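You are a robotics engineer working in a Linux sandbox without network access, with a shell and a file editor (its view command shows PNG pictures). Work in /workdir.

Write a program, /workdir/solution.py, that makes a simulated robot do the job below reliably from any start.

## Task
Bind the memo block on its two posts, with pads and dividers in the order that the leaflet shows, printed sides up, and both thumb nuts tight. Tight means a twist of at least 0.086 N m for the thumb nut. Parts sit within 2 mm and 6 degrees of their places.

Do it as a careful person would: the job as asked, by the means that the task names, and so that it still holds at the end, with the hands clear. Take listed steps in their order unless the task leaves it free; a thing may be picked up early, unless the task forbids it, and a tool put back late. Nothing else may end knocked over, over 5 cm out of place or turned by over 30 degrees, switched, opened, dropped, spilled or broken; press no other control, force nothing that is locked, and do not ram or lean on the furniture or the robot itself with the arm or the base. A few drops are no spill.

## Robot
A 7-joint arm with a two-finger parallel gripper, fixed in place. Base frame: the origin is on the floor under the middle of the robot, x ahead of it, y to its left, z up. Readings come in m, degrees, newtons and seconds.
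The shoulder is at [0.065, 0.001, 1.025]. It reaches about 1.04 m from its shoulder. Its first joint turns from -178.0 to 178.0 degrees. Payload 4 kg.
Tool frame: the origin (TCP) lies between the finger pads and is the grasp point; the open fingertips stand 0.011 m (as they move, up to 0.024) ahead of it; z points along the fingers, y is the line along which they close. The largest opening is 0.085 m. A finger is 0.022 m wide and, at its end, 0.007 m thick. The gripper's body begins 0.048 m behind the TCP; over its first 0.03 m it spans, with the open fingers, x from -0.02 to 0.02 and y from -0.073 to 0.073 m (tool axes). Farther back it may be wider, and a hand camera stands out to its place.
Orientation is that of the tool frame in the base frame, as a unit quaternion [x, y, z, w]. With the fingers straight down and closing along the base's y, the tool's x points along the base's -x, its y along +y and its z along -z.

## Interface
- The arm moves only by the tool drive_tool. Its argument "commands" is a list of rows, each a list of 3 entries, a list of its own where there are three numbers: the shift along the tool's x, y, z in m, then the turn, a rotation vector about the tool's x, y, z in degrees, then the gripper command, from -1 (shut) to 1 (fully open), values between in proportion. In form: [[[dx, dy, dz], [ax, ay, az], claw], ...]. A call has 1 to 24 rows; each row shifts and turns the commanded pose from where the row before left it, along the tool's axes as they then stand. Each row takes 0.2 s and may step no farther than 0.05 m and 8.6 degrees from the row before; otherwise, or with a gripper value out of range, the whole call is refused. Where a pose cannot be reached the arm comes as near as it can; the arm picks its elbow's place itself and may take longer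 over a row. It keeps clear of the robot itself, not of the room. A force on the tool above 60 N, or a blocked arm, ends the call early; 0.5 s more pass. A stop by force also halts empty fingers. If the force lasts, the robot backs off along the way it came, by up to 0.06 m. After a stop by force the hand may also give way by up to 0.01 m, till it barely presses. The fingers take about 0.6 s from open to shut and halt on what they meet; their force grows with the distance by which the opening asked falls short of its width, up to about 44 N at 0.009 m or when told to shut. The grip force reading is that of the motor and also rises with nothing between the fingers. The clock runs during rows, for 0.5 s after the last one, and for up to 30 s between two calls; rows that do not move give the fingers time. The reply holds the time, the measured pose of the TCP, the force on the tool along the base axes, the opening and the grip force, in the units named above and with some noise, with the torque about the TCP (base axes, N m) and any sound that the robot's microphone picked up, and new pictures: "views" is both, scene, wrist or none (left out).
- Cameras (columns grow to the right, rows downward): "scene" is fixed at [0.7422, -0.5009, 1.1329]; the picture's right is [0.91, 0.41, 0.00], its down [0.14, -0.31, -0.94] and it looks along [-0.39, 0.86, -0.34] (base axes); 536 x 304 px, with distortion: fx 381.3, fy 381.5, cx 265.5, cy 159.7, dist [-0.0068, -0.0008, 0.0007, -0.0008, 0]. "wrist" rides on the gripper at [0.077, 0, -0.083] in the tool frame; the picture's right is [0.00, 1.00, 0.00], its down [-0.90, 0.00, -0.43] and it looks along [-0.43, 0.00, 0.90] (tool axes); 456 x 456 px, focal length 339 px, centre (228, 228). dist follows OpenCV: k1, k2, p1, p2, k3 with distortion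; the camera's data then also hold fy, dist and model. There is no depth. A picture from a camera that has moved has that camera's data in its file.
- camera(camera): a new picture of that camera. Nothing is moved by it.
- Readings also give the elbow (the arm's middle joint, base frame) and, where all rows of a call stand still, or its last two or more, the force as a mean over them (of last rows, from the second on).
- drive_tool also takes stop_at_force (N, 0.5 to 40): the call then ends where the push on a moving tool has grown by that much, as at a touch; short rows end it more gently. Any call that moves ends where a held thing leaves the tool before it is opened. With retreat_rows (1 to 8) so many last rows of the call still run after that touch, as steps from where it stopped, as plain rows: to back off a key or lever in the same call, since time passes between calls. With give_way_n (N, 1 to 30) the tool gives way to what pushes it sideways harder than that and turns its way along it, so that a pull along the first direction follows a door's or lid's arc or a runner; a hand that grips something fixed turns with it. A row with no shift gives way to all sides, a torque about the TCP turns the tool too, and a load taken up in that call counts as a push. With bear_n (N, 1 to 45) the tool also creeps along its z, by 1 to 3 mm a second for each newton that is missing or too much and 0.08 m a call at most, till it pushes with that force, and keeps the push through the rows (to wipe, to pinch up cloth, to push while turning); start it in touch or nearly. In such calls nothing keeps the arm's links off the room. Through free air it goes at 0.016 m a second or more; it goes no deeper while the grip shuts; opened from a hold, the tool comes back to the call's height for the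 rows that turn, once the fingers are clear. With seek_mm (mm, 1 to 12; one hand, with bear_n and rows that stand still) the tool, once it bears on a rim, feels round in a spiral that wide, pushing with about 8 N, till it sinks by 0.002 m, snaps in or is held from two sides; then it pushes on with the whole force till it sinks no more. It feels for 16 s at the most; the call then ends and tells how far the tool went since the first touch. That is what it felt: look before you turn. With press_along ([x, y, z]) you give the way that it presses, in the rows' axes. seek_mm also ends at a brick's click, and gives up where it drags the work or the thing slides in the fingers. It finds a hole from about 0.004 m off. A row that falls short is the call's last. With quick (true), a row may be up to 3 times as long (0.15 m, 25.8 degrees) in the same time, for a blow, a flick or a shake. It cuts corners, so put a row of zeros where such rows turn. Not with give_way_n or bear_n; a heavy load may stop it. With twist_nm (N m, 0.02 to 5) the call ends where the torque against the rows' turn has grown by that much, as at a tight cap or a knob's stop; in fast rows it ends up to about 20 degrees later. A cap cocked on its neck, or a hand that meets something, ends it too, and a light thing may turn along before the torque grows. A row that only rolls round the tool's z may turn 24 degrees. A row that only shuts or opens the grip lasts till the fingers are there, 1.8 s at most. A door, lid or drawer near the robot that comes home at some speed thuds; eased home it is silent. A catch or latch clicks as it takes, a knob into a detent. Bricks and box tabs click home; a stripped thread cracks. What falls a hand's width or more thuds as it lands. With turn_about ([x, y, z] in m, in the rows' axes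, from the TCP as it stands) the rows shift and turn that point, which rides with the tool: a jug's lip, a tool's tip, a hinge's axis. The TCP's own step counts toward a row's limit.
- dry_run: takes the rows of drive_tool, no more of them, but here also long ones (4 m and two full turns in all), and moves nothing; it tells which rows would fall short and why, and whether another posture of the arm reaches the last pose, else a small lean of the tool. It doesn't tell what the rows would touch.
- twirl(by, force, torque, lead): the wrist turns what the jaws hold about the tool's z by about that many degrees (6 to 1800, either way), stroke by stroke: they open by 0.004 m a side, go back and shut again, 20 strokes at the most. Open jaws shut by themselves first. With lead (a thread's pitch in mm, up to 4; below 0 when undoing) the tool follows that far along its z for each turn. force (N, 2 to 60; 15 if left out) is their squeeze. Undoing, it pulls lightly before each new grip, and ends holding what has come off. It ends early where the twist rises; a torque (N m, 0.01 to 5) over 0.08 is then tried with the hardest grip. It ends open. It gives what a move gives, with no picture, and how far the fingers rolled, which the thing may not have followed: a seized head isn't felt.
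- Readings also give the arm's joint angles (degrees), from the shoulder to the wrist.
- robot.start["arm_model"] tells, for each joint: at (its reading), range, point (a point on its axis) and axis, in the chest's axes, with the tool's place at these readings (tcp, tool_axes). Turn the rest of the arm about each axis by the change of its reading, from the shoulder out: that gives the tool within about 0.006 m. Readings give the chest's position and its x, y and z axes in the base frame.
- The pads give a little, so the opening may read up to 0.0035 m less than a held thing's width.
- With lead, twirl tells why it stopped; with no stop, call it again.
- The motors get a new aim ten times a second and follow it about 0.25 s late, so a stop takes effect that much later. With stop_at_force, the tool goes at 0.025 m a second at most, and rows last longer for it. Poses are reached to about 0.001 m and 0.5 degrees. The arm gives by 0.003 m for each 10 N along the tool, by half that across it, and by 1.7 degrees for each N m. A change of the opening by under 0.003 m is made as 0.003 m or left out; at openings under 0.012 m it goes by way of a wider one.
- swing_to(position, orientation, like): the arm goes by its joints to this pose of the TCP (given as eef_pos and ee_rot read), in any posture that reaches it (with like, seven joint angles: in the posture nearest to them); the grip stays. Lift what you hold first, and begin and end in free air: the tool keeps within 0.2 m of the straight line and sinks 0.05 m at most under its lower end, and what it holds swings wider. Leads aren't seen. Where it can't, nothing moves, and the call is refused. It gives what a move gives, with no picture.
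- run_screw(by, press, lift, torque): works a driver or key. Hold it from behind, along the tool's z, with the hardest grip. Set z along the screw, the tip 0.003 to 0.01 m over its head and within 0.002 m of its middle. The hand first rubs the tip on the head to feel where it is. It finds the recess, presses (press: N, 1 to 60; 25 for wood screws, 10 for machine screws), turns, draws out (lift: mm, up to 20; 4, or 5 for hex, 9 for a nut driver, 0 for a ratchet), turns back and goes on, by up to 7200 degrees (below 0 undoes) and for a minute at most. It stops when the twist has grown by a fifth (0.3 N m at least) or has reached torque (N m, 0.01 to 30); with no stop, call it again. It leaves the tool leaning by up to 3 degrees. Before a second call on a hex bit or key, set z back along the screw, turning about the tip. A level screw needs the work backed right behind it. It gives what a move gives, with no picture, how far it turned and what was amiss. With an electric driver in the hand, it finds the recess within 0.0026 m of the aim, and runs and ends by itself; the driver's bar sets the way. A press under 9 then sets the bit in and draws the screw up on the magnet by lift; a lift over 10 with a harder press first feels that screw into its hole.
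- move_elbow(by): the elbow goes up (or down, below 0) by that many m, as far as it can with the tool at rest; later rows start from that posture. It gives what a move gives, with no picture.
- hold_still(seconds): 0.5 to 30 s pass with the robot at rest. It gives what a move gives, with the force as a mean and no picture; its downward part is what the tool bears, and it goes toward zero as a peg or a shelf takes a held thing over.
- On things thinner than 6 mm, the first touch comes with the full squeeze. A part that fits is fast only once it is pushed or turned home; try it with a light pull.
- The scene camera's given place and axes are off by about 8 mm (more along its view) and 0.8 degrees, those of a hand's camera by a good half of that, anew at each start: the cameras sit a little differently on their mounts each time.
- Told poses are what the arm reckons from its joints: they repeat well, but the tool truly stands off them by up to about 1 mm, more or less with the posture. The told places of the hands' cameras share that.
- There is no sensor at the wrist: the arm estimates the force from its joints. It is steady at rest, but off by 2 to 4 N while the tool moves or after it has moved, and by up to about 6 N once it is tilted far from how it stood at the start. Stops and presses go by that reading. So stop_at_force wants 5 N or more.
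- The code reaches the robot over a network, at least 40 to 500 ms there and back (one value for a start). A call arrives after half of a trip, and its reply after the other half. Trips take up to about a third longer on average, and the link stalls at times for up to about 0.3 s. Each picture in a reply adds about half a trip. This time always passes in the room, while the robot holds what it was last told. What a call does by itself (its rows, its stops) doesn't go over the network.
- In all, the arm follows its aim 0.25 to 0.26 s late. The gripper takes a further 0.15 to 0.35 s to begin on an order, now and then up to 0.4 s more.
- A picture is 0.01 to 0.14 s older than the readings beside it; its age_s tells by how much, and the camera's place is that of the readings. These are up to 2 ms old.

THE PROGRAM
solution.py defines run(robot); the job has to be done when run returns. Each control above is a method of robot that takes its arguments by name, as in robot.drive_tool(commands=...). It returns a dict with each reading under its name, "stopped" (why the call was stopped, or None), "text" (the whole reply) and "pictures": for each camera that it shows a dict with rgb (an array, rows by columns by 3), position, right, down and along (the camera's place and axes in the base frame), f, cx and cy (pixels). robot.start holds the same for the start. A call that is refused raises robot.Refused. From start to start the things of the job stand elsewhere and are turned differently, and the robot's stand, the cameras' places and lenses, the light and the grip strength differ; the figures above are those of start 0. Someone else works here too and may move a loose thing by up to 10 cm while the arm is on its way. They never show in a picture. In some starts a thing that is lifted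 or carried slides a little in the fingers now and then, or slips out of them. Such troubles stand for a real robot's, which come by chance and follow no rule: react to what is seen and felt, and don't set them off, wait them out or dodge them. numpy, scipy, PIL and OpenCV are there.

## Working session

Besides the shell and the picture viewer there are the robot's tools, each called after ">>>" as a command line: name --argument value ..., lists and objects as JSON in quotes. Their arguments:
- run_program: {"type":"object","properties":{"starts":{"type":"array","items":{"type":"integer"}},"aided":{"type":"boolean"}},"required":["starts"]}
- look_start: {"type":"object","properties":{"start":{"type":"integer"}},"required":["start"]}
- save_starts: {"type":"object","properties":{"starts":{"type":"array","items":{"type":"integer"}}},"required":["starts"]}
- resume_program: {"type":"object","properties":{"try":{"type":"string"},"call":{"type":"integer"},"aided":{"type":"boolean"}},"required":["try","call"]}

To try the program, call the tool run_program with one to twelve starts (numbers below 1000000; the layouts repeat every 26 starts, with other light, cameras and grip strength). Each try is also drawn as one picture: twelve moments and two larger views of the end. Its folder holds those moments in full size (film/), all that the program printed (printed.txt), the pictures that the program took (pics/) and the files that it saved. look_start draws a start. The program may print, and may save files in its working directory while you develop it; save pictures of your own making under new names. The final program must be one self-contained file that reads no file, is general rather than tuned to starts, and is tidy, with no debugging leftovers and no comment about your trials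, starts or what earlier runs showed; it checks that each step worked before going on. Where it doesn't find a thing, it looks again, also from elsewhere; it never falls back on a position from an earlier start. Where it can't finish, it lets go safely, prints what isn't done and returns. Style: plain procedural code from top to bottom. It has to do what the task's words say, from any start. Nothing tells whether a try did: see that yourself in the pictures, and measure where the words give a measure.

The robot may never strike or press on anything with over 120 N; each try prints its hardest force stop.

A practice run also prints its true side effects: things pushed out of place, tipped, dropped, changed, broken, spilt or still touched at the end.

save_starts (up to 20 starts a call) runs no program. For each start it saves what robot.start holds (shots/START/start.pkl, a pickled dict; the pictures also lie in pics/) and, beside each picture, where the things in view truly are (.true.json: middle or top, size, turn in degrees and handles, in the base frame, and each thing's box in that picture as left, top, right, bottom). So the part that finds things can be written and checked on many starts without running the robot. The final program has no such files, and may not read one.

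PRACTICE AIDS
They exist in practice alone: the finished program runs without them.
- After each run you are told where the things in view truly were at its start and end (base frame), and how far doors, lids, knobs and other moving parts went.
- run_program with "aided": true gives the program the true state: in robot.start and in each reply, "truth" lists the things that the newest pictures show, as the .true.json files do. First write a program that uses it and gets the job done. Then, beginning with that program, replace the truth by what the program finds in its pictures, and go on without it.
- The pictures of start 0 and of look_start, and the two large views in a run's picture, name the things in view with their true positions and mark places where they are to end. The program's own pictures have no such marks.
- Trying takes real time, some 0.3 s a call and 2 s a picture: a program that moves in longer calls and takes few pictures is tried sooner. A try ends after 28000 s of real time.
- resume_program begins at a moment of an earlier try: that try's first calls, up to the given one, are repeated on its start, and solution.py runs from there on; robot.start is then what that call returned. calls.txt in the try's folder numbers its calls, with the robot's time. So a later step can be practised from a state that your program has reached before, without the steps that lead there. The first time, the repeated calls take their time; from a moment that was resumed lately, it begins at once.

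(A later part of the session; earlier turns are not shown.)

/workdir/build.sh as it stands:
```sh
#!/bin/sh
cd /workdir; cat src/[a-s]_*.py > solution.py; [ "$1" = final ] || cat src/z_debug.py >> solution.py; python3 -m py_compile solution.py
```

>>> resume_program --try "036_start132" --call 342

```text
start 132: the program ran to its end; ended at 654 s after 51 calls; force stops 0; side effects: none; picture: runs/037_start132/film.png
truly, at the start (base frame, m): memo block base middle [0.403, 0.354, 0.773], turned 68.0 degrees; blue paper pad middle [0.289, 0.397, 0.745], turned -129.0 degrees; purple tab divider middle [0.64, 0.255, 0.754], turned -45.0 degrees; green paper pad middle [0.151, 0.465, 0.757], turned -91.0 degrees; teal tab divider middle [0.326, 0.569, 0.754], turned -45.0 degrees; yellow paper pad middle [0.706, -0.013, 0.751], turned 169.0 degrees; red tab divider middle [0.196, 0.439, 0.754], turned -45.0 degrees; orange paper pad middle [0.27, 0.685, 0.751], turned -141.0 degrees; white tab divider middle [0.746, 0.149, 0.754], turned -45.0 degrees; pink paper pad middle [0.051, 0.612, 0.752], turned 98.0 degrees; floral memo cover middle [0.815, 0.131, 0.754], turned -153.0 degrees; brass binding strip middle [0.618, 0.022, 0.754], turned -45.0 degrees; thumb nut middle [0.403, 0.154, 0.746], turned 1.0 degrees; thumb nut middle [0.441, 0.232, 0.746], turned 124.0 degrees; pad board middle [0.211, 0.56, 0.746], turned -45.0 degrees
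truly, at the end (base frame, m): memo block base middle [0.404, 0.354, 0.773], turned 68.0 degrees; blue paper pad middle [0.402, 0.356, 0.768], turned 68.0 degrees; purple tab divider middle [0.406, 0.353, 0.771], turned 68.0 degrees; green paper pad middle [0.402, 0.355, 0.774], turned 68.0 degrees; teal tab divider middle [0.405, 0.353, 0.777], turned 69.0 degrees; yellow paper pad middle [0.402, 0.355, 0.78], turned 68.0 degrees; red tab divider middle [0.343, 0.363, 0.755], turned 67.0 degrees; orange paper pad middle [0.27, 0.685, 0.751], turned -141.0 degrees; white tab divider middle [0.746, 0.149, 0.754], turned -45.0 degrees; pink paper pad middle [0.051, 0.612, 0.752], turned 98.0 degrees; floral memo cover middle [0.816, 0.131, 0.754], turned -153.0 degrees; brass binding strip middle [0.618, 0.022, 0.754], turned -45.0 degrees; thumb nut middle [0.403, 0.154, 0.746], turned 1.0 degrees; thumb nut middle [0.441, 0.232, 0.746], turned 124.0 degrees; memo block leaflet middle [0.563, 0.569, 0.873], turned -46.0 degrees
NOT DONE red
stack 5 nuts 0 views 21 cpu 57
```

```bash
cd /workdir && ./build.sh && cut -c1-220 runs/037_start132/log.txt | head -80
```

```text
  534 v1   pick_up red True
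  536 v2    best_grasp red -> None (340.5 359.7 753.2 y67.9 t30.8) sh0.93
  536 v2    slide_free red
  536 v2     plan_slide red -> [(340.0 371.0 779.2 y142.4 t14.0) ] (340.0 371.0 779.2 y142.4 t14.0)[11.11 89.31  0.  ]
  545 v2     feel  -> 6.60m touch z781.9
  550 v2     SHORT clock: 550.5|eef_pos: [0.3525, 0.4584, 0.766]|ee_rot: [0.321, 0.94, 0.035, -0.113]|contact_force: [-1.1, -9.1, 9.4]|mean force: [-1.06, -9.16, 9.43]|f want (351.5 461.1 781.9 y142.4 t14.0) at (352.5 45
  553 v2    slide_free -> True 
  553 v2   pick_up -> False gap11.6 F0
  553 v2   pick_up red True
  557 v3   pick_up -> False gap11.6 F0
  557 v3   pick_up red True
  560 v4    best_grasp red -> None (339.2 364.7 752.5 y66.7 t28.8) sh0.93
  560 v4    slide_free red
  560 v4     plan_slide red -> None 
  560 v4     plan_slide red -> None 
  560 v4    slide_free -> False 
  560 v4   pick_up -> False gap11.6 F0
  560 v4   pick_up red True
  565 v5    best_grasp red -> None (339.1 364.7 752.5 y66.7 t28.8) sh0.92
  565 v5    slide_free red
  565 v5     plan_slide red -> None 
  565 v5     plan_slide red -> None 
  565 v5    slide_free -> False 
  565 v5   pick_up -> False gap11.6 F0
  565 v5   pick_up red True
  570 v6    best_grasp red -> None (339.1 364.7 752.5 y66.7 t28.9) sh0.92
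  570 v6    slide_free red
  570 v6     plan_slide red -> None 
  570 v6     plan_slide red -> None 
  570 v6    slide_free -> False 
  570 v6   pick_up -> False gap11.6 F0
  570 v6   pick_up red True
  576 v7    best_grasp red -> None (339.2 364.8 752.5 y66.7 t28.8) sh0.92
  576 v7    slide_free red
  576 v7     plan_slide red -> None 
  576 v7     plan_slide red -> None 
  576 v7    slide_free -> False 
  576 v7   pick_up -> False gap11.6 F0
  576 v7   pick_up red True
  581 v8    best_grasp red -> None (339.2 364.7 752.5 y66.7 t28.8) sh0.93
  581 v8    slide_free red
  581 v8     plan_slide red -> None 
  581 v8     plan_slide red -> None 
  581 v8    slide_free -> False 
  581 v8   pick_up -> False gap11.6 F0
  581 v8   pick_up red True
  586 v9    best_grasp red -> None (339.3 364.7 752.5 y66.7 t28.7) sh0.92
  586 v9    slide_free red
  586 v9     plan_slide red -> None 
  586 v9     plan_slide red -> None 
  586 v9    slide_free -> False 
  586 v9   pick_up -> False gap11.6 F0
  586 v9   pick_up red True
  591 v10   best_grasp red -> None (339.2 364.7 752.5 y66.7 t28.7) sh0.92
  591 v10   slide_free red
  591 v10    plan_slide red -> None 
  591 v10    plan_slide red -> None 
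  591 v10   slide_free -> False 
  591 v10  pick_up -> False gap11.6 F0
  591 v10  pick_up red True
  596 v11   best_grasp red -> None (339.2 364.7 752.5 y66.7 t28.7) sh0.92
  596 v11   slide_free red
  596 v11    plan_slide red -> None 
  596 v11    plan_slide red -> None 
  596 v11   slide_free -> False 
  596 v11  pick_up -> False gap11.6 F0
  596 v11  pick_up red True
  601 v12   best_grasp red -> None (339.2 364.8 752.5 y66.7 t29.0) sh0.92
  601 v12   slide_free red
  601 v12    plan_slide red -> None 
  601 v12    plan_slide red -> None 
  601 v12   slide_free -> False 
  601 v12  pick_up -> False gap11.6 F0
  601 v12  pick_up red True
  606 v13   best_grasp red -> None (339.2 364.8 752.5 y66.7 t28.8) sh0.92
  606 v13   slide_free red
  606 v13    plan_slide red -> None 
  606 v13    plan_slide red -> None 
  606 v13   slide_free -> False 
  606 v13  pick_up -> False gap11.6 F0
```

View /workdir/runs/037_start132/film.png

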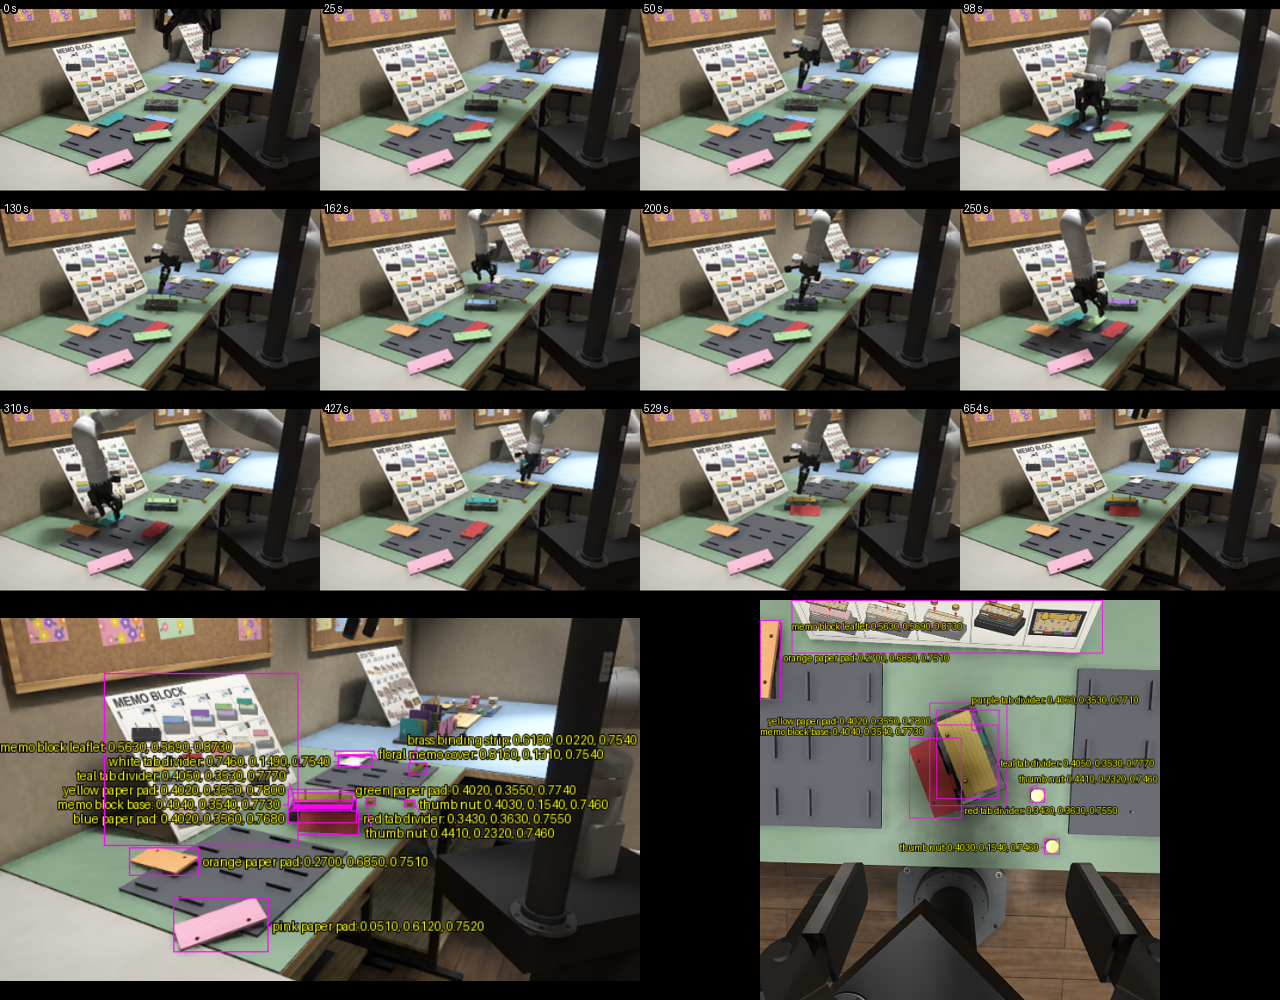

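```bash
cd /workdir && cat src/j_plan.py
```

```text
# ---------------------------------------------------------------- keeping clear of things

def slabs_of(job, without=(), coarse=False):
    """The top faces of all that stands on the table, as (pose, half sizes). The fingertips may brush rigid things,
    so these count a little lower than they are, and loose things a little higher."""
    slabs = [(job.leaflet.pose @ pose((0, 0, 0.008)), job.leaflet.half + 0.012),
             (pose(apply(job.leaflet.pose, (0, 0.15, 0)), turn('z', heading(job.leaflet.pose[:3, 0]))) @ pose((0, 0.03, 0.01)), (0.222, 0.04))]
    for board in job.boards:
        slabs.append((shifted(board.pose, -MM * UP), board.half + 1.5 * MM))
        slabs += [(board.pose @ pose((x, y, RAIL_HEIGHT - 0.5 * MM)), (0.004, 0.026)) for x, y in RAILS]
        slabs += [(board.pose @ pose((x, y, RAIL_HEIGHT - 0.5 * MM)), (0.004, 0.004)) for x, y in PINS]
    top = POST_TOP + 0.008 * bool(job.nuts_on)
    slabs.append((job.base.pose @ pose((0, 0, top * coarse)), job.base.half + 3 * MM))
    slabs.append((job.base.pose @ pose((0, -0.002, stack_height(job))), (0.061, 0.031)))
    slabs += [(job.base.pose @ pose((x, POST_Y, top)), [0.014 if x in job.nuts_on else 0.006] * 2) for x in (-POST_X, POST_X)]
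    for thing in job.loose:
        if thing.pose is not None and not any(thing is other for other in without):
            slabs.append((thing.pose @ pose((0, 0, 0.8 * MM)), thing.half + 1.5 * MM))
            if thing.tab is not None:
                slabs.append((thing.pose @ pose((thing.tab, -0.03, 0.8 * MM)), (0.0135, 0.0055)))
    return slabs


def headroom(job, slabs, points):
    """How high each point is above whatever lies under it."""
    room = points[..., 2] - job.table_z + MM
    low, high = points.reshape(-1, 3).min(axis=0), points.reshape(-1, 3).max(axis=0)
    for T, half in slabs:
        if np.linalg.norm((np.clip(T[:3, 3], low, high) - T[:3, 3])[:2]) < np.hypot(*half):
            local = apply(inverse(T), points)
            height = local[..., 2] / T[2, 2]
            over = (abs(local[..., 0] - height * T[2, 0]) < half[0]) & (abs(local[..., 1] - height * T[2, 1]) < half[1])
            room = np.where(over, np.minimum(room, height), room)
    return room


def fingertip_points(*gaps):
    return np.array([(x, side * (gap / 2 + y), tip_ahead(gap)) for gap in gaps for side in (-1, 1)
                     for x in np.linspace(-0.011, 0.011, 7) for y in (0, 0.007)])


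def hand_points(gap):
    """Points on the fingers above their tips, the gripper's body, the camera and the wrist."""
    boxes = finger_boxes(gap)
    boxes = boxes[1:3] + boxes[4:] + [corners_of((-0.02, -0.073, -0.078), (0.02, 0.073, -0.048)),
                                      corners_of((0.04, -0.04, -0.115), (0.1, 0.04, -0.075))]
    edges = [(a + b) / 2 for box in boxes for i, a in enumerate(box) for b in box[i:] if np.sum(a != b) < 2]
    return np.vstack([edges] + [round_rim((0, 0), 0.052, 8, 1)[:, :3] - back * UP for back in np.arange(0.1, 0.36, 0.05)])


def load_points(job):
    """Points on the hand and on what it holds, in the tool's axes."""
    points = [fingertip_points(job.gap), hand_points(job.gap)]
    if job.held is not None:
        points.append(apply(job.grip, grid(job.held.half, 0.02 if job.held.half[1] > 0.02 else 0.007).reshape(-1, 3) - job.held.thick * UP))
    return np.vstack(points)


def least_room(job, slabs, poses, points):
    return headroom(job, slabs, np.array([apply(T, points) for T in poses])).min()


def drawn_in(job, T, height, share):
    """The pose at another height, and this share of the way to an upright pose in the clear middle of the table."""
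    middle = SHOULDER + 0.42 * toward(job.bearing)
    lean = Rotation.from_matrix(T[:3, :3] @ fingers_down(yaw_of(T)).T).as_rotvec()
    position = T[:3, 3] + share * (middle - T[:3, 3])
    axes = Rotation.from_rotvec(lean * min(1, max(1 - share, 0.27 / (np.linalg.norm(lean) + 1e-9)))).as_matrix()
    return pose((*position[:2], height), axes @ fingers_down(yaw_of(T)))


def skimming(job, slabs, points, path):
    """The path with its heights changed so that the load is carried low and rises only where it has to."""
    places = np.array([T[:3, 3] for T in path])
    clouds = np.array([apply(T, points) for T in path])
    room = np.minimum(headroom(job, slabs, clouds).min(axis=1) - 0.014, clouds[..., 2].min(axis=1) - job.table_z - CARRY_HEIGHT)
    needs = np.r_[places[0, 2], (places[:, 2] - room)[1:-1], places[-1, 2]]
    apart = np.linalg.norm((clouds[1:] - clouds[:-1])[..., :2], axis=2)[:, -1].clip(0.008).cumsum()
    apart = abs(np.subtract.outer(*[np.r_[0, apart]] * 2))
    heights = (needs - 1.5 * np.maximum(apart - 0.016, 0)).max(axis=1)
    return through(path[0], *(shifted(T, (z - T[2, 3]) * UP) for T, z in zip(path, heights)), path[-1], step=0.018)


def route(job, start, goal):
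    """The shortest low way from start to goal that the arm can follow with the hand and its load clear of everything."""
    slabs, points, loaded = slabs_of(job, coarse=True), load_points(job), job.held is not None
    needed = min(0.012, least_room(job, slabs, (start, goal), points) - MM)
    lowest = min(start[2, 3], goal[2, 3])
    ways = [(rise * (1 + 4 * loaded) + 0.25 * max(shares) + 0.05 * sum(shares), rise, shares) for rise in (0, 0.025, 0.05, 0.08, 0.12, 0.18, 0.25)
            for shares in ((0, 0), (0.25, 0.25), (0.5, 0), (0, 0.5), (0.6, 0.6), (1, 0), (0, 1), (1, 1))]
    for _, rise, shares in sorted(ways):
        stops = [drawn_in(job, T, max(T[2, 3], lowest + rise), share) for T, share in zip((start, goal), shares)]
        close = through(start, *stops, goal, step=0.015)
        if loaded and rise == 0:
            close = skimming(job, slabs, points, close)
        if all(reachable(T, 0.006) for T in close[3:]) and least_room(job, slabs, close, points) > needed:
            return close if loaded else through(start, *stops, goal)
    return None


def travel(job, goal, gap=None):
    """Goes to a pose in free air. Where the arm doesn't get there, or its wrist has flipped, it rises and goes by its joints."""
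    job.gap = job.gap if gap is None else gap
    raise_elbow(job)
    path = route(job, job.aim, goal) if job.reading['joint angles'][5] > 0 else None
    if path is not None and follow(job, path):
        if off_aim(job) > 1.5 * MM:
            job.aim = job.tool
            move(job, goal)
        return True
    if job.held is not None and not holding(job):
        return False
    high = job.table_z + 0.27
    move(job, shifted(job.aim, 0.03 * UP), drawn_in(job, job.aim, high, 0.7))
    swing(job, drawn_in(job, goal, high, 0.7))
    path = route(job, job.aim, goal)
    return path is not None and follow(job, path)


def aimed_at(point, axes, distance):
    """The pose from which the camera has the point at that distance, a little above the middle of its picture."""
    sight = axes @ CAMERA_AXES @ unit(np.array([0, -0.17, 1]))
    return pose(point - distance * sight - axes @ CAMERA_AT, axes)


def viewpoint(job, point, distance, aside=0.0):
    """A pose within reach and clear of things from which to look down on the point, or that far to one side of it."""
    slabs, points, near_yaw = slabs_of(job, coarse=True), load_points(job), wrap(yaw_of(job.aim) - bearing(point))
    yaws = sorted((0, -25, 25, -50, 50), key=lambda yaw: abs(yaw - near_yaw))
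    poses = [aimed_at(point, fingers_down(bearing(point) + yaw, lean), distance + further) @ pose((0, aside, 0))
             for further in (0, 0.05, 0.1) for lean in (15, 25, 35, 5, 45) for yaw in yaws]
    return next((T for T in poses if reachable(T, -0.01) and least_room(job, slabs, [T], points) > 0.02), None)


def sighting_pose(job, hover):
    """A low pose near the hover pose from which the camera sees the free posts and the block past what the hand holds."""
    ahead, across = unit(hover[:3, 0] * (1, 1, 0)), unit(hover[:3, 1] * (1, 1, 0))
    (top, place), foot = top_of_block(job), max(stack_height(job), POST_TOP - 0.02)
    posts = np.vstack([corners_of((x - 0.007, POST_Y - 0.007, foot), (x + 0.007, POST_Y + 0.007, POST_TOP)) for x in free_posts(job)])
    marks = [apply(job.base.pose, posts), apply(job.base.pose @ place, top.rim[:, :3])]
    slabs, points = slabs_of(job, coarse=True), load_points(job)
    poses = [shifted(hover, rise * UP + side * across - back * ahead) for rise in (0.004, 0.02, 0.04, 0.07)
             for side in np.arange(-6, 7) * 0.015 for back in (0, 0.02, 0.04, 0.06)]
    for T in sorted(poses, key=lambda T: 4 * T[2, 3] + np.linalg.norm((T - hover)[:2, 3]) + np.linalg.norm((T - job.aim)[:2, 3])):
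        view = Record(**{**vars(job.view), 'tool': T, 'camera': T @ pose(CAMERA_AT, CAMERA_AXES)})
        clear = clear_of(view, held_box(job, view))
        post_share, rim_share = (sample(clear, project(view, spots[None])).mean() for spots in marks)
        if post_share > 0.999 and rim_share > 0.55 and reachable(T) and least_room(job, slabs, [T], points) > 0.005:
            return T
    return None


# ---------------------------------------------------------------- choosing grasps and places

def seat_of(job, thing):
    """Where the thing's top face lies once it is on its posts."""
    if thing.name == 'nut':
        return job.base.pose @ pose((free_posts(job)[0], POST_Y, stack_height(job) + thing.thick))
    return job.base.pose @ pose((0, POST_Y - thing.holes[0, 1], stack_height(job) + thing.thick))


def placing_pose(job, thing, grip):
    """The tool's pose that holds the thing just above its posts, or None if the arm can't take it with this grip."""
    seat = shifted(seat_of(job, thing), (POST_TOP - stack_height(job) + HOVER) * UP)
    if thing.name == 'nut':
        axes = fingers_down(bearing(seat[:3, 3]))
        return pose(seat[:3, 3] - axes @ grip[:3, 3], axes) if angle_between(grip[:3, 2], -UP) < 8 else None
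    poses = [T @ inverse(grip) for T in [seat] + [half_turned(seat)] * (thing.name == 'strip')]
    leaflet, points = slabs_of(job)[:2], hand_points(0.06)
    return min((T for T in poses if reachable(T, -0.01) and abs(roll_of(T)) < MAX_ROLL - 5
                and least_room(job, leaflet, [shifted(T, -0.04 * UP)], points) > 0.005), key=lambda T: abs(roll_of(T)), default=None)


def may_hide_another(job, thing):
    return any(other.pose is None and other.last_seen is not None and np.linalg.norm(other.last_seen - thing.pose[:3, 3]) < 0.07
               for other in job.loose)


def plan_grasps(job, thing, without=(), skew=0.0, roll=0.0):
    """The ways to take the thing across its width. A leaning fingertip bites even on a thin edge.
    Skew and roll turn the fingers from square to the thing's sides, about its normal and about its length."""
    is_nut, slabs, square = thing.name == 'nut', slabs_of(job, [thing, *without]), skew == roll == 0
    slant, drop = abs(np.tan(np.radians(skew))), thing.half[1] * abs(np.sin(np.radians(roll)))
    width = 2 * thing.half[1] * np.hypot(1, slant) + 0.012 * slant
    tips, hand = fingertip_points(width + OPEN_BY, width + OPEN_BY / 2, width), hand_points(width + OPEN_BY)
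    wanted, least = (0.0095, 0.005) if is_nut else (0.0055, 0.0013 if square else 0.0005)
    if not is_nut and may_hide_another(job, thing):
        wanted = max(thing.thick - MM, 1.6 * MM)
    shifts = np.array([0.0]) if is_nut else np.arange(-0.048, 0.049, 0.004) * (1 - 0.6 * slant)
    plans = []
    for spin in range(0, 360, 15 if is_nut else 180):
        frame = thing.pose @ pose(np.zeros(3), turn('x', roll) @ turn('z', spin + skew))
        for lean in (0, 15, 25, 35, 45) if is_nut else (14, 22, 30, 38, 46, 54):
            axes, up = fingers_down(0, lean), frame[:3, 2]
            bite = axes @ (-0.011, 0, tip_ahead(width))
            first = frame @ pose(-(bite + drop) * UP - (axes @ (0, 0, 0.016) if is_nut else bite + (0.005, 0, 0)) * (1, 0, 0), axes)
            moves = shifts[:, None, None] * thing.pose[:3, 0] - wanted * up
            lack = np.maximum(-headroom(job, slabs, apply(first, tips) + moves).min(axis=1),
                              0.003 - headroom(job, slabs, apply(first, hand) + moves).min(axis=1))
            for shift, depth in zip(shifts, wanted - np.maximum(lack, 0) * up[2]):
                T = shifted(first, shift * thing.pose[:3, 0] - depth * up)
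                on_tab = thing.tab is not None and abs(shift + 0.002 * frame[:3, 0] @ thing.pose[:3, 0] - thing.tab) < 0.024 + 0.026 * slant
                if depth > least and not on_tab and abs(roll_of(T)) < MAX_ROLL - 12 and reachable(T) and reachable(shifted(T, 0.03 * up)):
                    cost = (abs(shift) / 0.03 + lean / 20 + max(0, wanted - 0.0015 - depth) / MM + (abs(skew) + abs(roll)) / 12
                            + max(0, abs(roll_of(T)) - 125) / 20 + abs(roll_of(T)) / 300)
                    plans.append(Record(tool=T, up=up, width=width, depth=depth, cost=cost, square=square, spin=spin, lean=lean, shift=shift,
                                        skew=skew, roll=roll))
    return plans


def best_grasp(job, thing, to_bind):
    """The best grasp; for a thing that is to go on its posts, one that allows this without setting it down on the way."""
    plans, slope = plan_grasps(job, thing), np.degrees(np.arcsin(thing.pose[2, 1]))
    if thing.name != 'nut' and (len(thing.failed) > 1 or all(plan.depth < 0.002 for plan in plans)):
        ways = [(skew, -roll) for skew in (0, -12, 12, -20, 20, -28, 28) for roll in np.arange(0, slope * 1.1, np.copysign(4, slope)).tolist() or [0]]
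        plans += [plan for skew, roll in ways[1:] for plan in plan_grasps(job, thing, (), skew, roll)]
    best, level = None, angle_between(thing.pose[:3, 2], UP) < 1
    for plan in sorted(plans, key=lambda plan: plan.cost):
        if best is not None and plan.cost - 3.0 * thing.upside_down > best.cost:
            break
        plan.cost += sum(2.0 for old in thing.failed if old.spin == plan.spin and abs(old.shift - plan.shift) < 0.012 and old.square == plan.square)
        grip, plan.direct = inverse(plan.tool) @ thing.pose, to_bind and plan.square and (level or thing.name != 'nut')
        if thing.upside_down:
            plan.direct = plan.direct and plan.lean > 45 and plan.shift * np.sign(grip[0, 0]) < -0.035
            plan.cost -= 3.0 * plan.direct
        elif plan.direct:
            placing = placing_pose(job, thing, grip)
            plan.direct = placing is not None
            plan.cost += max(0, abs(roll_of(placing)) - 125) / 20 if plan.direct else 0.0
        plan.cost += 4.0 * (to_bind and not plan.direct)
        best = plan if best is None or plan.cost < best.cost else best
    return best


def lying_on(job, thing, views):
    """The loose things that lie on this one, as their heights and the colours where they overlap show."""
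    found = []
    face = apply(thing.pose, grid(thing.half - MM, 0.002).reshape(-1, 3))
    if thing.tab is not None:
        face = np.vstack([face, apply(thing.pose, grid((0.011, 0.003), 0.002).reshape(-1, 3) + (thing.tab, -0.03, 0))])
    for other in job.loose:
        if other is thing or other.pose is None:
            continue
        local = apply(inverse(other.pose), face)
        under = (abs(local[:, :2]) < other.half - MM).all(axis=1)
        if other.name == 'nut':
            under &= np.linalg.norm(local[:, :2], axis=1) < other.half[0] - MM
        if under.sum() > 2:
            alike = set(thing.colours) & set(other.colours)
            tints = [[c for c in t.colours if not (alike and LABELS[c] == 'glare')] for t in (other, thing)]
            theirs, own, _ = mosaic(views, face[None, under], [lambda v, c=c: odds_of(v, c) for c in tints])
            if np.mean(theirs - own) + np.clip(-local[under, 2].mean() / 0.004, -0.7, 0.7) > 0:
                found.append(other)
    return found


def free_places(job, thing):
    """The poses in which the held thing could lie flat with room for the fingers, the handiest first.
    Where a lost thing was last seen is not free."""
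    slabs = slabs_of(job) + [(pose((*other.last_seen[:2], job.table_z + 0.017)), (0.05, 0.05))
                             for other in job.loose if other.pose is None and other.last_seen is not None]
    points = job.points[::2, ::2]
    ground = -headroom(job, slabs, points) + MM
    levels = [job.table_z] + [board.pose[2, 3] for board in job.boards]
    radius, places = np.linalg.norm((points - SHOULDER)[..., :2], axis=2), []
    crowded = cv2.distanceTransform((ground < job.table_z + 0.02).astype(np.uint8), cv2.DIST_L2, 5) * 0.004
    inland = cv2.distanceTransform(job.on_table[::2, ::2], cv2.DIST_L2, 5) * 0.004
    cost = (0.5 * np.linalg.norm((points - job.aim[:3, 3])[..., :2], axis=2) + abs(radius - 0.5)
            + 3 * np.maximum(0.08 - np.minimum(crowded, inland), 0) + (radius > 0.67))
    needs, now = Record(name='space', half=np.maximum(thing.half + (0.008, 0.016), 0.03)), heading((job.aim @ job.grip)[:3, 0])
    for yaw in range(0, 180, 15):
        face = stencils(needs, yaw, 0.004, 0.009)[0]
        for level in levels:
            flat = (abs(ground - level) < 0.2 * MM) & (inland > 0)
            fits = (cv2.filter2D(flat.astype(np.float32), -1, face, borderType=cv2.BORDER_CONSTANT) > 0.9995) & (abs(radius - 0.53) < 0.2)
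            places += [(cost[row, column] + abs(wrap(way - now)) / 900, (*points[row, column, :2], level + thing.thick), way)
                       for row, column in np.argwhere(fits[::2, ::2]) * 2 for way in (yaw, yaw + 180)]
    space = grid(needs.half, 0.004)
    for slot in [board.pose @ pose((x, y, RAIL_HEIGHT)) for board in job.boards for x, y in SLOTS if thing.name != 'nut']:
        if headroom(job, slabs, apply(slot, space)).min() > 0:
            at = np.argmin(np.linalg.norm((points - slot[:3, 3])[..., :2], axis=2))
            places += [(cost.flat[at] - 0.1, tuple(slot[:3, 3] + thing.thick * UP), heading(way * slot[:3, 0])) for way in (1, -1)]
    return (pose(position, turn('z', yaw)) for _, position, yaw in sorted(places))


def can_lower_to(job, slabs, T):
    return (reachable(T, -0.01) and reachable(shifted(T, 0.04 * UP)) and abs(roll_of(T)) < 140
            and least_room(job, slabs, [T], hand_points(0.07)) > 0.004)


def parking_pose(job, thing):
    """A pose of the tool that lays the held thing down with the fingertips level, if possible so that the next grasp is a direct one."""
    unroll = Rotation.align_vectors([job.grip[:3, 2] * (1, 0, 1)], [job.grip[:3, 2]])[0].as_matrix()
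    grip, slabs, tried = pose(job.grip[:3, 3], unroll @ job.grip[:3, :3]), slabs_of(job), []
    for place in free_places(job, thing):
        T = place @ inverse(grip)
        if all(abs(T - other)[:3].max() > 0.1 for other in tried) and can_lower_to(job, slabs, T):
            plan = best_grasp(job, Record(**{**vars(thing), 'pose': place, 'failed': []}), True)
            if plan is not None and plan.direct and plan.cost < 4:
                return T
            tried.append(T)
        if len(tried) > 30:
            break
    return next(iter(tried), None)


def toppling_pose(job, thing):
    """A pose of the tool that stands the held sheet on its far end, leaning past upright over a free place, or None."""
    way, slabs = np.sign(job.grip[0, 0]), slabs_of(job)
    foot = pose((way * thing.half[0], 0, 0))
    for place in free_places(job, thing):
        T = place @ inverse(foot) @ pose(np.zeros(3), turn('y', way * TOPPLE)) @ inverse(job.grip @ foot)
        if abs(roll_of(T)) > 60 and can_lower_to(job, slabs, T):
            return T
    return None


def pressing_pose(job, thing, slabs, shift):
    """A pose with the shut fingertips on the thing, from which the hand can slide it by this shift, or None."""
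    points, corner = np.vstack([fingertip_points(0.012), hand_points(0.012)]), np.array([-0.011, 0, tip_ahead(0.012)])
    spots = apply(thing.pose, grid(thing.half * (0.6, 0.4), 0.01).reshape(-1, 3))
    for spot in sorted(spots, key=lambda spot: np.linalg.norm(spot - thing.pose[:3, 3] - 0.01 * unit(shift)) + spot[2]):
        for axes in (fingers_down(bearing(spot) + yaw, lean) for lean in (14, 30, 46) for yaw in (0, -45, 45, -90, 90)):
            start = pose(spot - axes @ corner, axes)
            path = [shifted(start, by) for by in (0.03 * UP, 0 * UP, shift / 2, shift)]
            if all(reachable(T) for T in path) and least_room(job, slabs, path, points) > 1.5 * MM:
                return start
    return None


def come_to_rest(job, slabs, thing, T):
    """The pose that a steeply leaning thing takes once it has been slid there: flat, if nothing holds it up any more."""
    flat = pose(T[:3, 3], turn('z', heading(T[:3, 0])))
    room = headroom(job, slabs, apply(flat, grid(thing.half + 0.005, 0.005))).min()
    return shifted(flat, (thing.thick + MM - room) * UP) if angle_between(T[:3, 2], UP) > 15 and room > thing.thick else T


def plan_slide(job, thing, without):
    """For a thing that can't be taken where it lies: a pressing pose and a shift that bring it where it can, or None.
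    A leaning thing would not follow the fingers down its slope."""
    slabs, underside = slabs_of(job, without), apply(thing.pose, grid(thing.half - 4 * MM, 0.005) - thing.thick * UP)
    room, inward = min(headroom(job, slabs, underside).min(), 0), SHOULDER + 0.45 * toward(job.bearing) - thing.pose[:3, 3]
    ways = [toward(heading(thing.pose[:3, 0]) + angle) for angle in range(0, 360, 15)]
    ways = sorted((way for way in ways if way @ thing.pose[:3, 2] < 0.15), key=lambda way: -way @ inward)
    for shift in (length * way for length in (0.03, 0.05, 0.08, 0.12, 0.16) for way in ways):
        end = come_to_rest(job, slabs, thing, shifted(thing.pose, shift))
        on_table = sample(job.on_table, (box_of(thing, end)[None, :, :2] - job.points[0, 0, :2]) / 0.002).all()
        if on_table and headroom(job, slabs, underside + np.linspace(0.2, 1, 9).reshape(-1, 1, 1, 1) * shift).min() > room - MM:
            if any(plan.depth > 0.002 for plan in plan_grasps(job, Record(**{**vars(thing), 'pose': end}), without)):
                start = pressing_pose(job, thing, slabs, shift + 0.01 * unit(shift))
                if start is not None:
                    return start, shift + 0.01 * unit(shift)
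    return None
```

```bash
cd /workdir && cat src/k_steps.py
```

```text
# ---------------------------------------------------------------- looking around

def look(job):
    """A picture from the hand camera, once the arm has come to rest."""
    drive(job, [job.aim], views='wrist')
    view = job.view = make_view(job.reading['pictures']['wrist'], job.reading['finger_gap'])
    view.camera = nudged(view.told, job.mount)
    job.bias, job.tool = job.bias + (view.tool - job.tool)[:3, 3], view.tool
    if job.green is not None:
        label_view(view, job.green)
    return view


def look_at(job, point, distance=0.21):
    goal = viewpoint(job, point, distance)
    if goal is not None:
        travel(job, goal)
    return look(job)


def high_pose(direction, lean, radius=0.46, height=0.48):
    axes = fingers_down(direction, lean)
    return pose(SHOULDER * [1, 1, 0] + radius * toward(direction) + (TABLE_Z + height) * UP - axes @ CAMERA_AT, axes)


def survey(job, directions=(-40, -20, 0, 20, 40), **placing):
    """Pictures of the whole table from high above it."""
    if bearing(job.aim[:3, 3]) > job.bearing:
        directions = directions[::-1]
    views = []
    for direction in directions:
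        goal = high_pose(job.bearing + direction, **{'lean': 40, **placing})
        (move if job.aim[2, 3] > TABLE_Z + 0.3 else travel)(job, goal)
        views.append(look(job))
    return views


def touch_base(job):
    """The height of the base's top, by a touch with the fingertips, or None if it isn't where it should be."""
    axes, corner = fingers_down(bearing(job.base.pose[:3, 3]) + 30, 14), np.array([-0.011, 0, tip_ahead(0.01)])
    on_top = pose(apply(job.base.pose, (0, -0.012, 0)) - axes @ corner, axes)
    travel(job, shifted(on_top, 0.06 * UP), gap=0.012)
    move(job, shifted(on_top, 0.015 * UP))
    touched = feel(job, -0.023 * UP, 5.0) > 2 * MM
    level = apply(job.tool, corner)[2]
    move(job, shifted(on_top, 0.06 * UP))
    return level if touched and abs(level - TABLE_Z - BASE_HEIGHT) < 0.006 else None


def calibrate_at_base(job, earlier, pairs):
    """Finds the camera's mount and the table's height exactly, from three views of the base and a touch on its top."""
    middle, views = job.base.pose[:3, 3], []
    for yaw in (-110, 0, 110):
        travel(job, pose(middle + 0.11 * UP, fingers_down(bearing(middle) + yaw)))
        views.append(look(job))
    found = [job.base.pose for view in views if find_base(job, [view])]
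    level = touch_base(job) if len(found) == 3 and np.ptp(found, axis=0).max() < 0.05 else None
    if level is None:
        return False
    top = grid(job.base.half, 0.018).reshape(-1, 3)
    pixels = [project(view, apply(fit(job.base, T, [view], (), UNCALIBRATED)[0], top)) for T, view in zip(found, views)]
    level_pairs = [Record(a=views[i], b=views[i - 1], at_a=pixels[i], at_b=pixels[i - 1]) for i in range(3)]
    job.table_z, job.mount = level - BASE_HEIGHT, fit_mount(earlier + views, pairs, level_pairs, level)
    return find_base(job, views)


def take_stock(job):
    """Finds the leaflet, the boards, the base and the loose things, and reads the order. Tells whether that has worked."""
    move(job, shifted(job.aim, max(TABLE_Z + 0.33 - job.aim[2, 3], 0) * UP), gap=FULL_GAP)
    swing(job, high_pose(job.bearing + np.copysign(40, bearing(job.aim[:3, 3]) - job.bearing), 40))
    views = survey(job)
    move(job, high_pose(job.bearing, 64, radius=0.42))
    views.append(look(job))
    swing(job, high_pose(job.bearing, 20))
    job.green, pairs = table_colour(views[:5]), shared_spots(views)
    job.mount = fit_mount(views, pairs)
    for view in views:
        label_view(view, job.green)
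    if not find_leaflet(job, views, pairs):
        return False
    map_table(job, views[:5])
    if not (find_base(job, views[:5]) and calibrate_at_base(job, views, pairs)):
        return False
    find_leaflet(job, views, pairs)
    map_table(job, views[:5])
    refresh(job, views[:5])
    job.order = read_order(job, views[5]) + ['cover', 'strip']
    return True


def look_for(job, thing):
    """Looks for a thing that has gone from its place: near there, on the memo block, and then all over the table."""
    if thing.last_seen is not None:
        refresh(job, [look_at(job, np.array([*thing.last_seen[:2], job.table_z]), 0.33)])
    if thing.pose is None:
        view = look_at(job, job.base.pose[:3, 3], 0.26)
        for height in np.linspace(stack_height(job), POST_TOP, 3) + thing.thick:
            if thing.pose is None:
                thing.pose = job.base.pose @ pose((0, 0, height))
                refresh(job, [view])
    if thing.pose is None:
        refresh(job, survey(job))
    if thing.pose is None:
        refresh(job, survey(job, (-52, -30, -10, 10, 30, 52), lean=30, radius=0.53, height=0.44))
    return thing.pose is not None


def held_box(job, view):
    """Boxes around what the hand holds."""
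    if job.held is None:
        return []
    (x, y), tab, T = job.held.half + 1.5 * MM, job.held.tab, view.tool @ job.grip
    boxes = [corners_of((-x, -y, -job.held.thick), (x, y, 0))]
    if tab is not None:
        boxes.append(corners_of((tab - 0.014, -y - 0.008, -job.held.thick), (tab + 0.014, -y, 0)))
    return [apply(T, box) for box in boxes]


def look_for_base(job):
    """Looks for the base, which isn't where it was, from higher up and on both sides of what the hand holds."""
    for distance, aside in ((0.3, 0.11), (0.3, -0.11), (0.42, 0.18), (0.42, -0.18)):
        goal = viewpoint(job, job.base.pose[:3, 3], distance, aside)
        if goal is not None and travel(job, goal):
            view = look(job)
            if find_base(job, [view], held_box(job, view)):
                return True
    return False


# ---------------------------------------------------------------- picking up and setting down

def refit_held(job, view, fresh=False):
    """Fits the held thing in the fingers. Tells how far it has shifted there, or None if it isn't seen."""
    thing, expected = job.held, view.tool @ job.grip
    slack = SAGGING if thing.name == 'nut' else IN_FINGERS if job.grasp.square else slack_for(thing, FREE)
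    ends = [(-POST_X, 0, 0), (POST_X, 0, 0)] if len(thing.holes) else [(0, 0, 0)]
    start = right_way_round(thing, expected, [view], None) if fresh and thing.name != 'strip' else expected
    before = fit(thing, start, [view], None, FIXED, 0)[1]
    T, share = max((fit(thing, start, [view], None, slack, miss) for miss in (0.002, 0.005, 0.012)), key=lambda entry: entry[1])
    if max(share, before) < (0.75 if thing.name == 'nut' and fresh and not thing.failed else 0.5):
        return None
    if fresh or share > before + 0.04:
        job.grip = inverse(view.tool) @ T
    job.dbg = before, share
    return np.linalg.norm(apply(view.tool @ job.grip, ends) - apply(start, ends), axis=1).max()


def let_go(job):
    """Opens the fingers, lifts the hand clear, and counts what it held as loose again."""
    thing, place = job.held, job.tool @ job.grip
    kept = holding(job)
    set_gap(job, max(2 * thing.half[1], job.reading['finger_gap']) + OPEN_BY)
    job.held, thing.pose, thing.last_seen = None, place if kept else None, place[:3, 3]
    job.loose = sorted([*job.loose, thing], key=lambda other: (other.name == 'nut', other.name == 'strip'))
    move(job, shifted(job.aim, 0.012 * UP), shifted(job.aim, max(0.035, job.base.pose[2, 3] + 0.035 - job.aim[2, 3]) * UP), step=0.015)


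def set_down(job):
    """Lays the held thing on a free place."""
    goal = parking_pose(job, job.held) if holding(job) else None
    if goal is not None and travel(job, shifted(goal, 0.025 * UP)) and holding(job):
        refit_held(job, look(job))
        room = least_room(job, slabs_of(job), [job.aim], load_points(job))
        feel(job, -(room - 1.5 * MM) * UP)
    elif holding(job):
        feel(job, -least_room(job, slabs_of(job), [job.aim], load_points(job)) * UP)
    let_go(job)


def turn_over(job):
    """Stands the held sheet on its end, tilts it past upright and lets it sink onto its other face."""
    goal = toppling_pose(job, job.held)
    if goal is None or not (travel(job, shifted(goal, 0.02 * UP)) and holding(job)):
        return set_down(job)
    feel(job, -0.02 * UP)
    set_gap(job, 2 * job.held.half[1] + 2 * OPEN_BY)
    turn_face(job.held)
    let_go(job)


def slide_free(job, thing):
    """Presses on a thing that can't be taken where it lies, and slides it to where it can. Tells whether that was tried."""
    plan = plan_slide(job, thing, [thing]) or plan_slide(job, thing, job.loose)
    if plan is None or not travel(job, shifted(plan[0], 0.03 * UP), gap=0.012):
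        return False
    move(job, shifted(plan[0], 0.01 * UP))
    feel(job, -0.014 * UP)
    move(job, shifted(job.aim, plan[1]), step=0.005, bear_n=8.0, press_along=(-job.tool[2, :3]).tolist())
    job.aim, thing.pose, thing.failed = job.tool, shifted(thing.pose, 0.7 * plan[1]), []
    move(job, shifted(job.aim, 0.04 * UP))
    return True


def clear_away(job, thing, depth):
    """Moves a thing that is in the way to a free place. Tells whether it has been moved."""
    taken = depth < 3 and pick_up(job, thing, False, depth + 1)
    if taken:
        set_down(job)
    return taken


def uncover(job, thing, views, depth):
    """Tells whether anything lies on the thing, and if so moves one such thing away."""
    on_top = lying_on(job, thing, views)
    if on_top:
        clear_away(job, on_top[0], depth)
    return bool(on_top)


def unearth(job, thing):
    """Looks for a lost thing. While it isn't seen, the sheets are moved aside, first those nearest to where it last showed."""
    if look_for(job, thing):
        return True
    sheets = [other for other in job.loose if other.pose is not None and other.name not in ('nut', 'strip')]
    for other in sorted(sheets, key=lambda other: 0 if thing.last_seen is None else np.linalg.norm(other.last_seen - thing.last_seen)):
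        thing.last_seen = other.last_seen
        for _ in range(3):
            if thing.pose is not None or other.pose is None or clear_away(job, other, 0):
                break
        refresh(job, [look_at(job, thing.last_seen, 0.3)])
        if thing.pose is not None:
            return True
    return look_for(job, thing)


def pick_up(job, thing, to_bind, depth=0):
    """One try at taking the thing; another thing may have to be moved out of its way instead."""
    before = thing.pose
    views = [look_at(job, before[:3, 3])]
    refresh(job, views)
    if thing.pose is None or np.linalg.norm(thing.pose[:3, 3] - before[:3, 3]) > 0.03:
        return False
    if uncover(job, thing, views, depth):
        return False
    check_face(thing, views[0])
    plan, before = best_grasp(job, thing, to_bind), thing.pose
    if plan is None or not plan.square:
        beside = [other for other in job.loose if other is not thing and other.pose is not None
                  and np.linalg.norm(other.pose[:3, 3] - before[:3, 3]) < 0.14 and plan_grasps(job, thing, [other])
                  and not any(top is thing for top in lying_on(job, other, views))]
        if beside and clear_away(job, beside[0], depth):
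            return False
    stuck = plan is None or len(thing.failed) > (2 if plan.square else 0)
    if stuck and slide_free(job, thing) or plan is None or not approach(job, thing, plan):
        return False

    views.append(look(job))
    refresh(job, views[1:])
    if thing.pose is None or np.linalg.norm(thing.pose[:2, 3] - before[:2, 3]) > 0.004:
        return False
    hidden = look_alikes(job, thing)
    T = fit(thing, thing.pose, views, hidden, FREE if thing.name == 'nut' else slack_for(thing, FREE), 0.003)[0]
    if thing.name == 'nut' and angle_between(T[:3, 2], UP) < 7:
        T = fit(thing, pose(T[:3, 3]), views, hidden, UPRIGHT, 0.003)[0]
    thing.pose = laid_flat(job, thing, T, views, hidden)
    if uncover(job, thing, views, depth):
        return False
    check_face(thing, views[1])
    plan = best_grasp(job, thing, to_bind)
    if plan is None:
        slide_free(job, thing)
    return plan is not None and grasp(job, thing, plan)


def approach(job, thing, plan):
    """Brings the open fingers to just above the grasp. One that the arm can't get to counts as failed."""
    there = travel(job, shifted(plan.tool, 0.03 * plan.up), gap=plan.width + OPEN_BY)
    thing.failed += [] if there else [plan]
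    return there


def grasp(job, thing, plan):
    """Takes the thing as planned and lifts it. Tells whether it is then seen in the fingers."""
    if not approach(job, thing, plan):
        return False
    settle_at(job, shifted(plan.tool, (plan.depth + 0.004) * plan.up))
    short = feel(job, (plan.tool - job.tool)[:3, 3] - min(len(thing.failed), 2) * 0.5 * MM * plan.up)
    job.held, job.grip, job.grasp = thing, inverse(job.tool) @ thing.pose, plan
    job.loose = [other for other in job.loose if other is not thing]
    if short < max(plan.depth - MM, 1.5 * MM):
        set_gap(job, 2 * thing.half[1] - SQUEEZE_BY)
        job.grip = inverse(job.tool) @ thing.pose
        if holding(job):
            lift = job.base.pose[2, 3] + POST_TOP + 0.015 - thing.pose[2, 3] if on_base(job, thing.pose) else 0.0
            move(job, shifted(job.aim, 0.008 * plan.up), shifted(job.aim, 0.008 * plan.up + max(lift, 0.024) * UP), step=0.008)
    if holding(job) and refit_held(job, look(job), fresh=True) is not None and holding(job):
        return True
    thing.failed.append(plan)
    set_down(job)
    return False


# ---------------------------------------------------------------- binding

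def hover_over_posts(job):
    """Brings the held thing to just above its posts, after a look at the base from beside it. Gives that pose, or None."""
    thing = job.held
    for _ in range(4):
        goal = placing_pose(job, thing, job.grip)
        beside = None if goal is None else sighting_pose(job, goal)
        if beside is None or not (travel(job, beside) and holding(job)):
            return None
        view = look(job)
        if refit_held(job, view) is None:
            return None
        if not refit_base(job, view, held_box(job, view)):
            if not (find_base(job, [view], held_box(job, view)) or look_for_base(job)):
                return None
            continue
        for _ in range(3):
            goal = placing_pose(job, thing, job.grip)
            if goal is None or not (move(job, shifted(goal, 0.004 * UP), goal, step=0.018) and holding(job)):
                return None
            slid = refit_held(job, look(job))
            if slid is None or not holding(job):
                return None
            if slid < 0.7 * MM:
                return placing_pose(job, thing, job.grip)
    return None


def is_seated(job, part):
    """Looks at a part that has been let go on the posts. Tells whether it is there, and whether it lies flat (None if glare hides that)."""
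    view = look_at(job, job.base.pose[:3, 3] + stack_height(job) * UP, 0.19)
    T, share = fit(job.base, job.base.pose, [view], [box_of(part, seat_of(job, part)), *stack_boxes(job)], LEVEL, 0.004)
    job.base.pose = T if share > 0.5 else job.base.pose
    seat, posts = seat_of(job, part), post_boxes(job)
    flat, flat_share = fit(part, seat, [view], posts, LEVEL, 0.004, with_bores=False)
    starts = [flat, shifted(seat, 0.006 * UP), seat @ pose((0, 0.001, 0.007), turn('x', 15))] * (part.name != 'strip')
    raised, share = max((fit(part, T, [view], posts, FREE, with_bores=False) for T in starts), key=lambda entry: entry[1], default=(seat, 0))
    lies_flat = True if flat_share > max(0.5, share - 0.15) else False if share > 0.7 else None
    part.pose = {True: flat, False: raised, None: seat}[lies_flat]
    off = np.linalg.norm((apply(part.pose, part.holes) - apply(seat, part.holes))[:, :2], axis=1).max()
    shows = face_share(part, part.pose, [view], part.colours + [LABELS.index('glare')], posts)
    part.off = flat_share, share, off, shows, angle_between(raised[:3, 2], UP), raised[2, 3] - seat[2, 3]
    return shows > 0.2 and off < 5 * MM, lies_flat


def press_down(job, part):
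    """Presses a part that hangs on the posts down onto the stack, with the shut fingers between the posts, nearer its higher end.
    Tells whether the fingers have come down to where it is to lie."""
    higher = np.sign(part.pose[2, 0] * (part.pose[:3, 0] @ job.base.pose[:3, 0]))
    spot = apply(job.base.pose, (0.015 * higher, POST_Y, stack_height(job) + part.thick))
    yaws = heading(job.base.pose[:3, 0]) + np.array([-90, 90])
    goal = pose(spot + tip_ahead(0) * UP, fingers_down(min(yaws, key=lambda yaw: abs(wrap(yaw - bearing(spot))))))
    above = shifted(goal, (POST_TOP - stack_height(job) + 0.012) * UP)
    if not travel(job, above, gap=0.012):
        return False
    short = feel(job, (goal - above)[:3, 3] - 0.003 * UP, 14.0)
    move(job, above, step=0.02)
    return short < 0.005


def thread_on(job):
    """Lowers the held part over both posts and lets it go. Tells whether it then lies on the stack."""
    part = job.held
    for _ in range(3):
        hover = hover_over_posts(job)
        if hover is None:
            break
        down = apply(hover, load_points(job))[:, 2].min() - (seat_of(job, part)[2, 3] - part.thick) - MM
        depth = min(HOVER + 0.0045, down)
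        sunk = ease_down(job, hover, apply(job.grip, part.holes), depth)
        slid = refit_held(job, look(job))
        if sunk > depth - 1.5 * MM and slid is not None and slid < 2 * MM:
            move(job, shifted(job.aim, -max(down - sunk, 0) * UP), step=0.005, stop_at_force=14.0)
            let_go(job)
            on_posts, lies_flat = is_seated(job, part)
            if on_posts and not lies_flat:
                felt_flat = press_down(job, part)
                on_posts, lies_flat = is_seated(job, part)
                return on_posts and (felt_flat if lies_flat is None else lies_flat)
            return on_posts
        move(job, shifted(hover, 0.01 * UP), step=0.01)
    set_down(job)
    return False


def twirl(job, **how):
    """Turns the nut between the fingers. Tells by how many turns, and whether its twist has stopped that."""
    note(job, job.robot.twirl(lead=np.copysign(THREAD_LEAD, how['by']), **how))
    job.gap = job.reading['finger_gap']
    return abs(job.reading['fingers rolled']) / 360, 'rose' in (job.reading['stopped'] or '')


def tighten(job):
    """Runs the nut down, and tries it with a harder squeeze till it gives no more. Tells whether it is all the way down and tight."""
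    turns, seated = 0.0, False
    while turns < FULL_TURNS + 2:
        stroke = dict(by=60, force=30) if seated or turns > FULL_TURNS else dict(by=1800, force=15)
        rolled, stopped = twirl(job, torque=NUT_TWIST, **stroke)
        if job.gap < 2 * job.held.half[1]:
            return False
        if seated and stopped and rolled < 0.04:
            return turns > FULL_TURNS - 2
        turns += max(rolled, 0.04)
        seated = stopped or seated and turns > FULL_TURNS - 0.4
    return seated


def take_off(job):
    """Undoes a nut that hasn't run down as it should, and lays it aside. Tells whether it is off the post."""
    width = 2 * job.held.half[1]
    for _ in range(4 * (job.gap > width)):
        twirl(job, by=-1800, force=15)
        if job.reading['stopped']:
            break
    if job.gap > width + 2 * MM and 'nothing' not in (job.reading['stopped'] or ''):
        return False
    job.gap = width + (-SQUEEZE_BY if holding(job) else OPEN_BY)
    move(job, shifted(job.aim, 0.04 * UP), step=0.01)
    set_down(job)
    return True


def start_nut(job):
    """Lowers the held nut onto the free post; if it rests on the post's tip, rubs it round in a small spiral.
    Gives the hover pose once the nut has sunk over the tip, or else None."""
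    hover = hover_over_posts(job)
    if hover is None:
        return None
    sunk, middle = ease_down(job, hover, job.grip[None, :3, 3], HOVER + 0.006), job.aim
    over_tip = min(sunk, HOVER) + 1.1 * MM
    for k in range(16):
        if sunk > over_tip:
            break
        drive(job, [shifted(middle, (0.7 + 0.1 * k) * MM * toward(50 * k))])
        sunk = hover[2, 3] - job.tool[2, 3]
    if over_tip < sunk < HOVER + 0.005:
        return hover
    move(job, shifted(hover, 0.01 * UP), step=0.01)
    return None


def screw_on(job):
    """Starts the held nut on the free post and turns it down tight. Tells whether it is on for good."""
    hover, post = start_nut(job), pose(seat_of(job, job.held)[:3, 3])
    if hover is None:
        set_down(job)
        return False
    follow(job, [post @ pose(np.zeros(3), turn('z', -8 * k)) @ inverse(post) @ job.aim for k in range(1, 13)])
    set_gap(job, 2 * job.held.half[1] + OPEN_BY)
    settle_at(job, pose((*post[:2, 3], job.tool[2, 3] - MM), hover[:3, :3]))
    if not tighten(job):
        if take_off(job):
            return False
        print('Not done for sure: a nut sits fast on its post, but has not run down as it should.')
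    job.held = None
    move(job, shifted(job.aim, 0.04 * UP), step=0.01)
    return True


def bind(job, thing):
    """Puts one part or nut on, with as many tries as it takes within reason."""
    for _ in range(20):
        if thing.pose is None and not unearth(job, thing):
            return False
        if not pick_up(job, thing, True):
            continue
        if not job.grasp.direct:
            set_down(job)
        elif thing.upside_down:
            turn_over(job)
        elif thing.name == 'nut':
            if screw_on(job):
                job.nuts_on.append(free_posts(job)[0])
                return True
        elif thread_on(job):
            job.loose = [other for other in job.loose if other is not thing]
            job.stack.append(thing)
            return True
    return False


def run(robot):
    parts, nuts = make_parts(), [make_nut(), make_nut()]
    job = Record(robot=robot, gap=FULL_GAP, bias=np.zeros(3), mount=np.zeros(6), green=None, table_z=TABLE_Z, held=None, stack=[], nuts_on=[],
                 loose=[*parts.values(), *nuts], bearing=table_bearing(robot.start['pictures']['scene']),
                 leaflet=make_thing('leaflet', ['white', 'grey'], (0.42, 0.3, 0.001)),
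                 base=make_thing('base', ['grey', 'white', 'cream'], (0.1391, 0.0734, BASE_HEIGHT)))
    note(job, robot.start)
    if not any(take_stock(job) for _ in range(3)):
        print('Not done: the leaflet or the base was not found.')
        return
    things = [parts[name] for name in job.order] + nuts
    for done, thing in enumerate(things):
        if not bind(job, thing):
            print('Not done:', ', '.join(rest.name for rest in things[done:]))
            break
    travel(job, high_pose(job.bearing, 20), gap=FULL_GAP)
```

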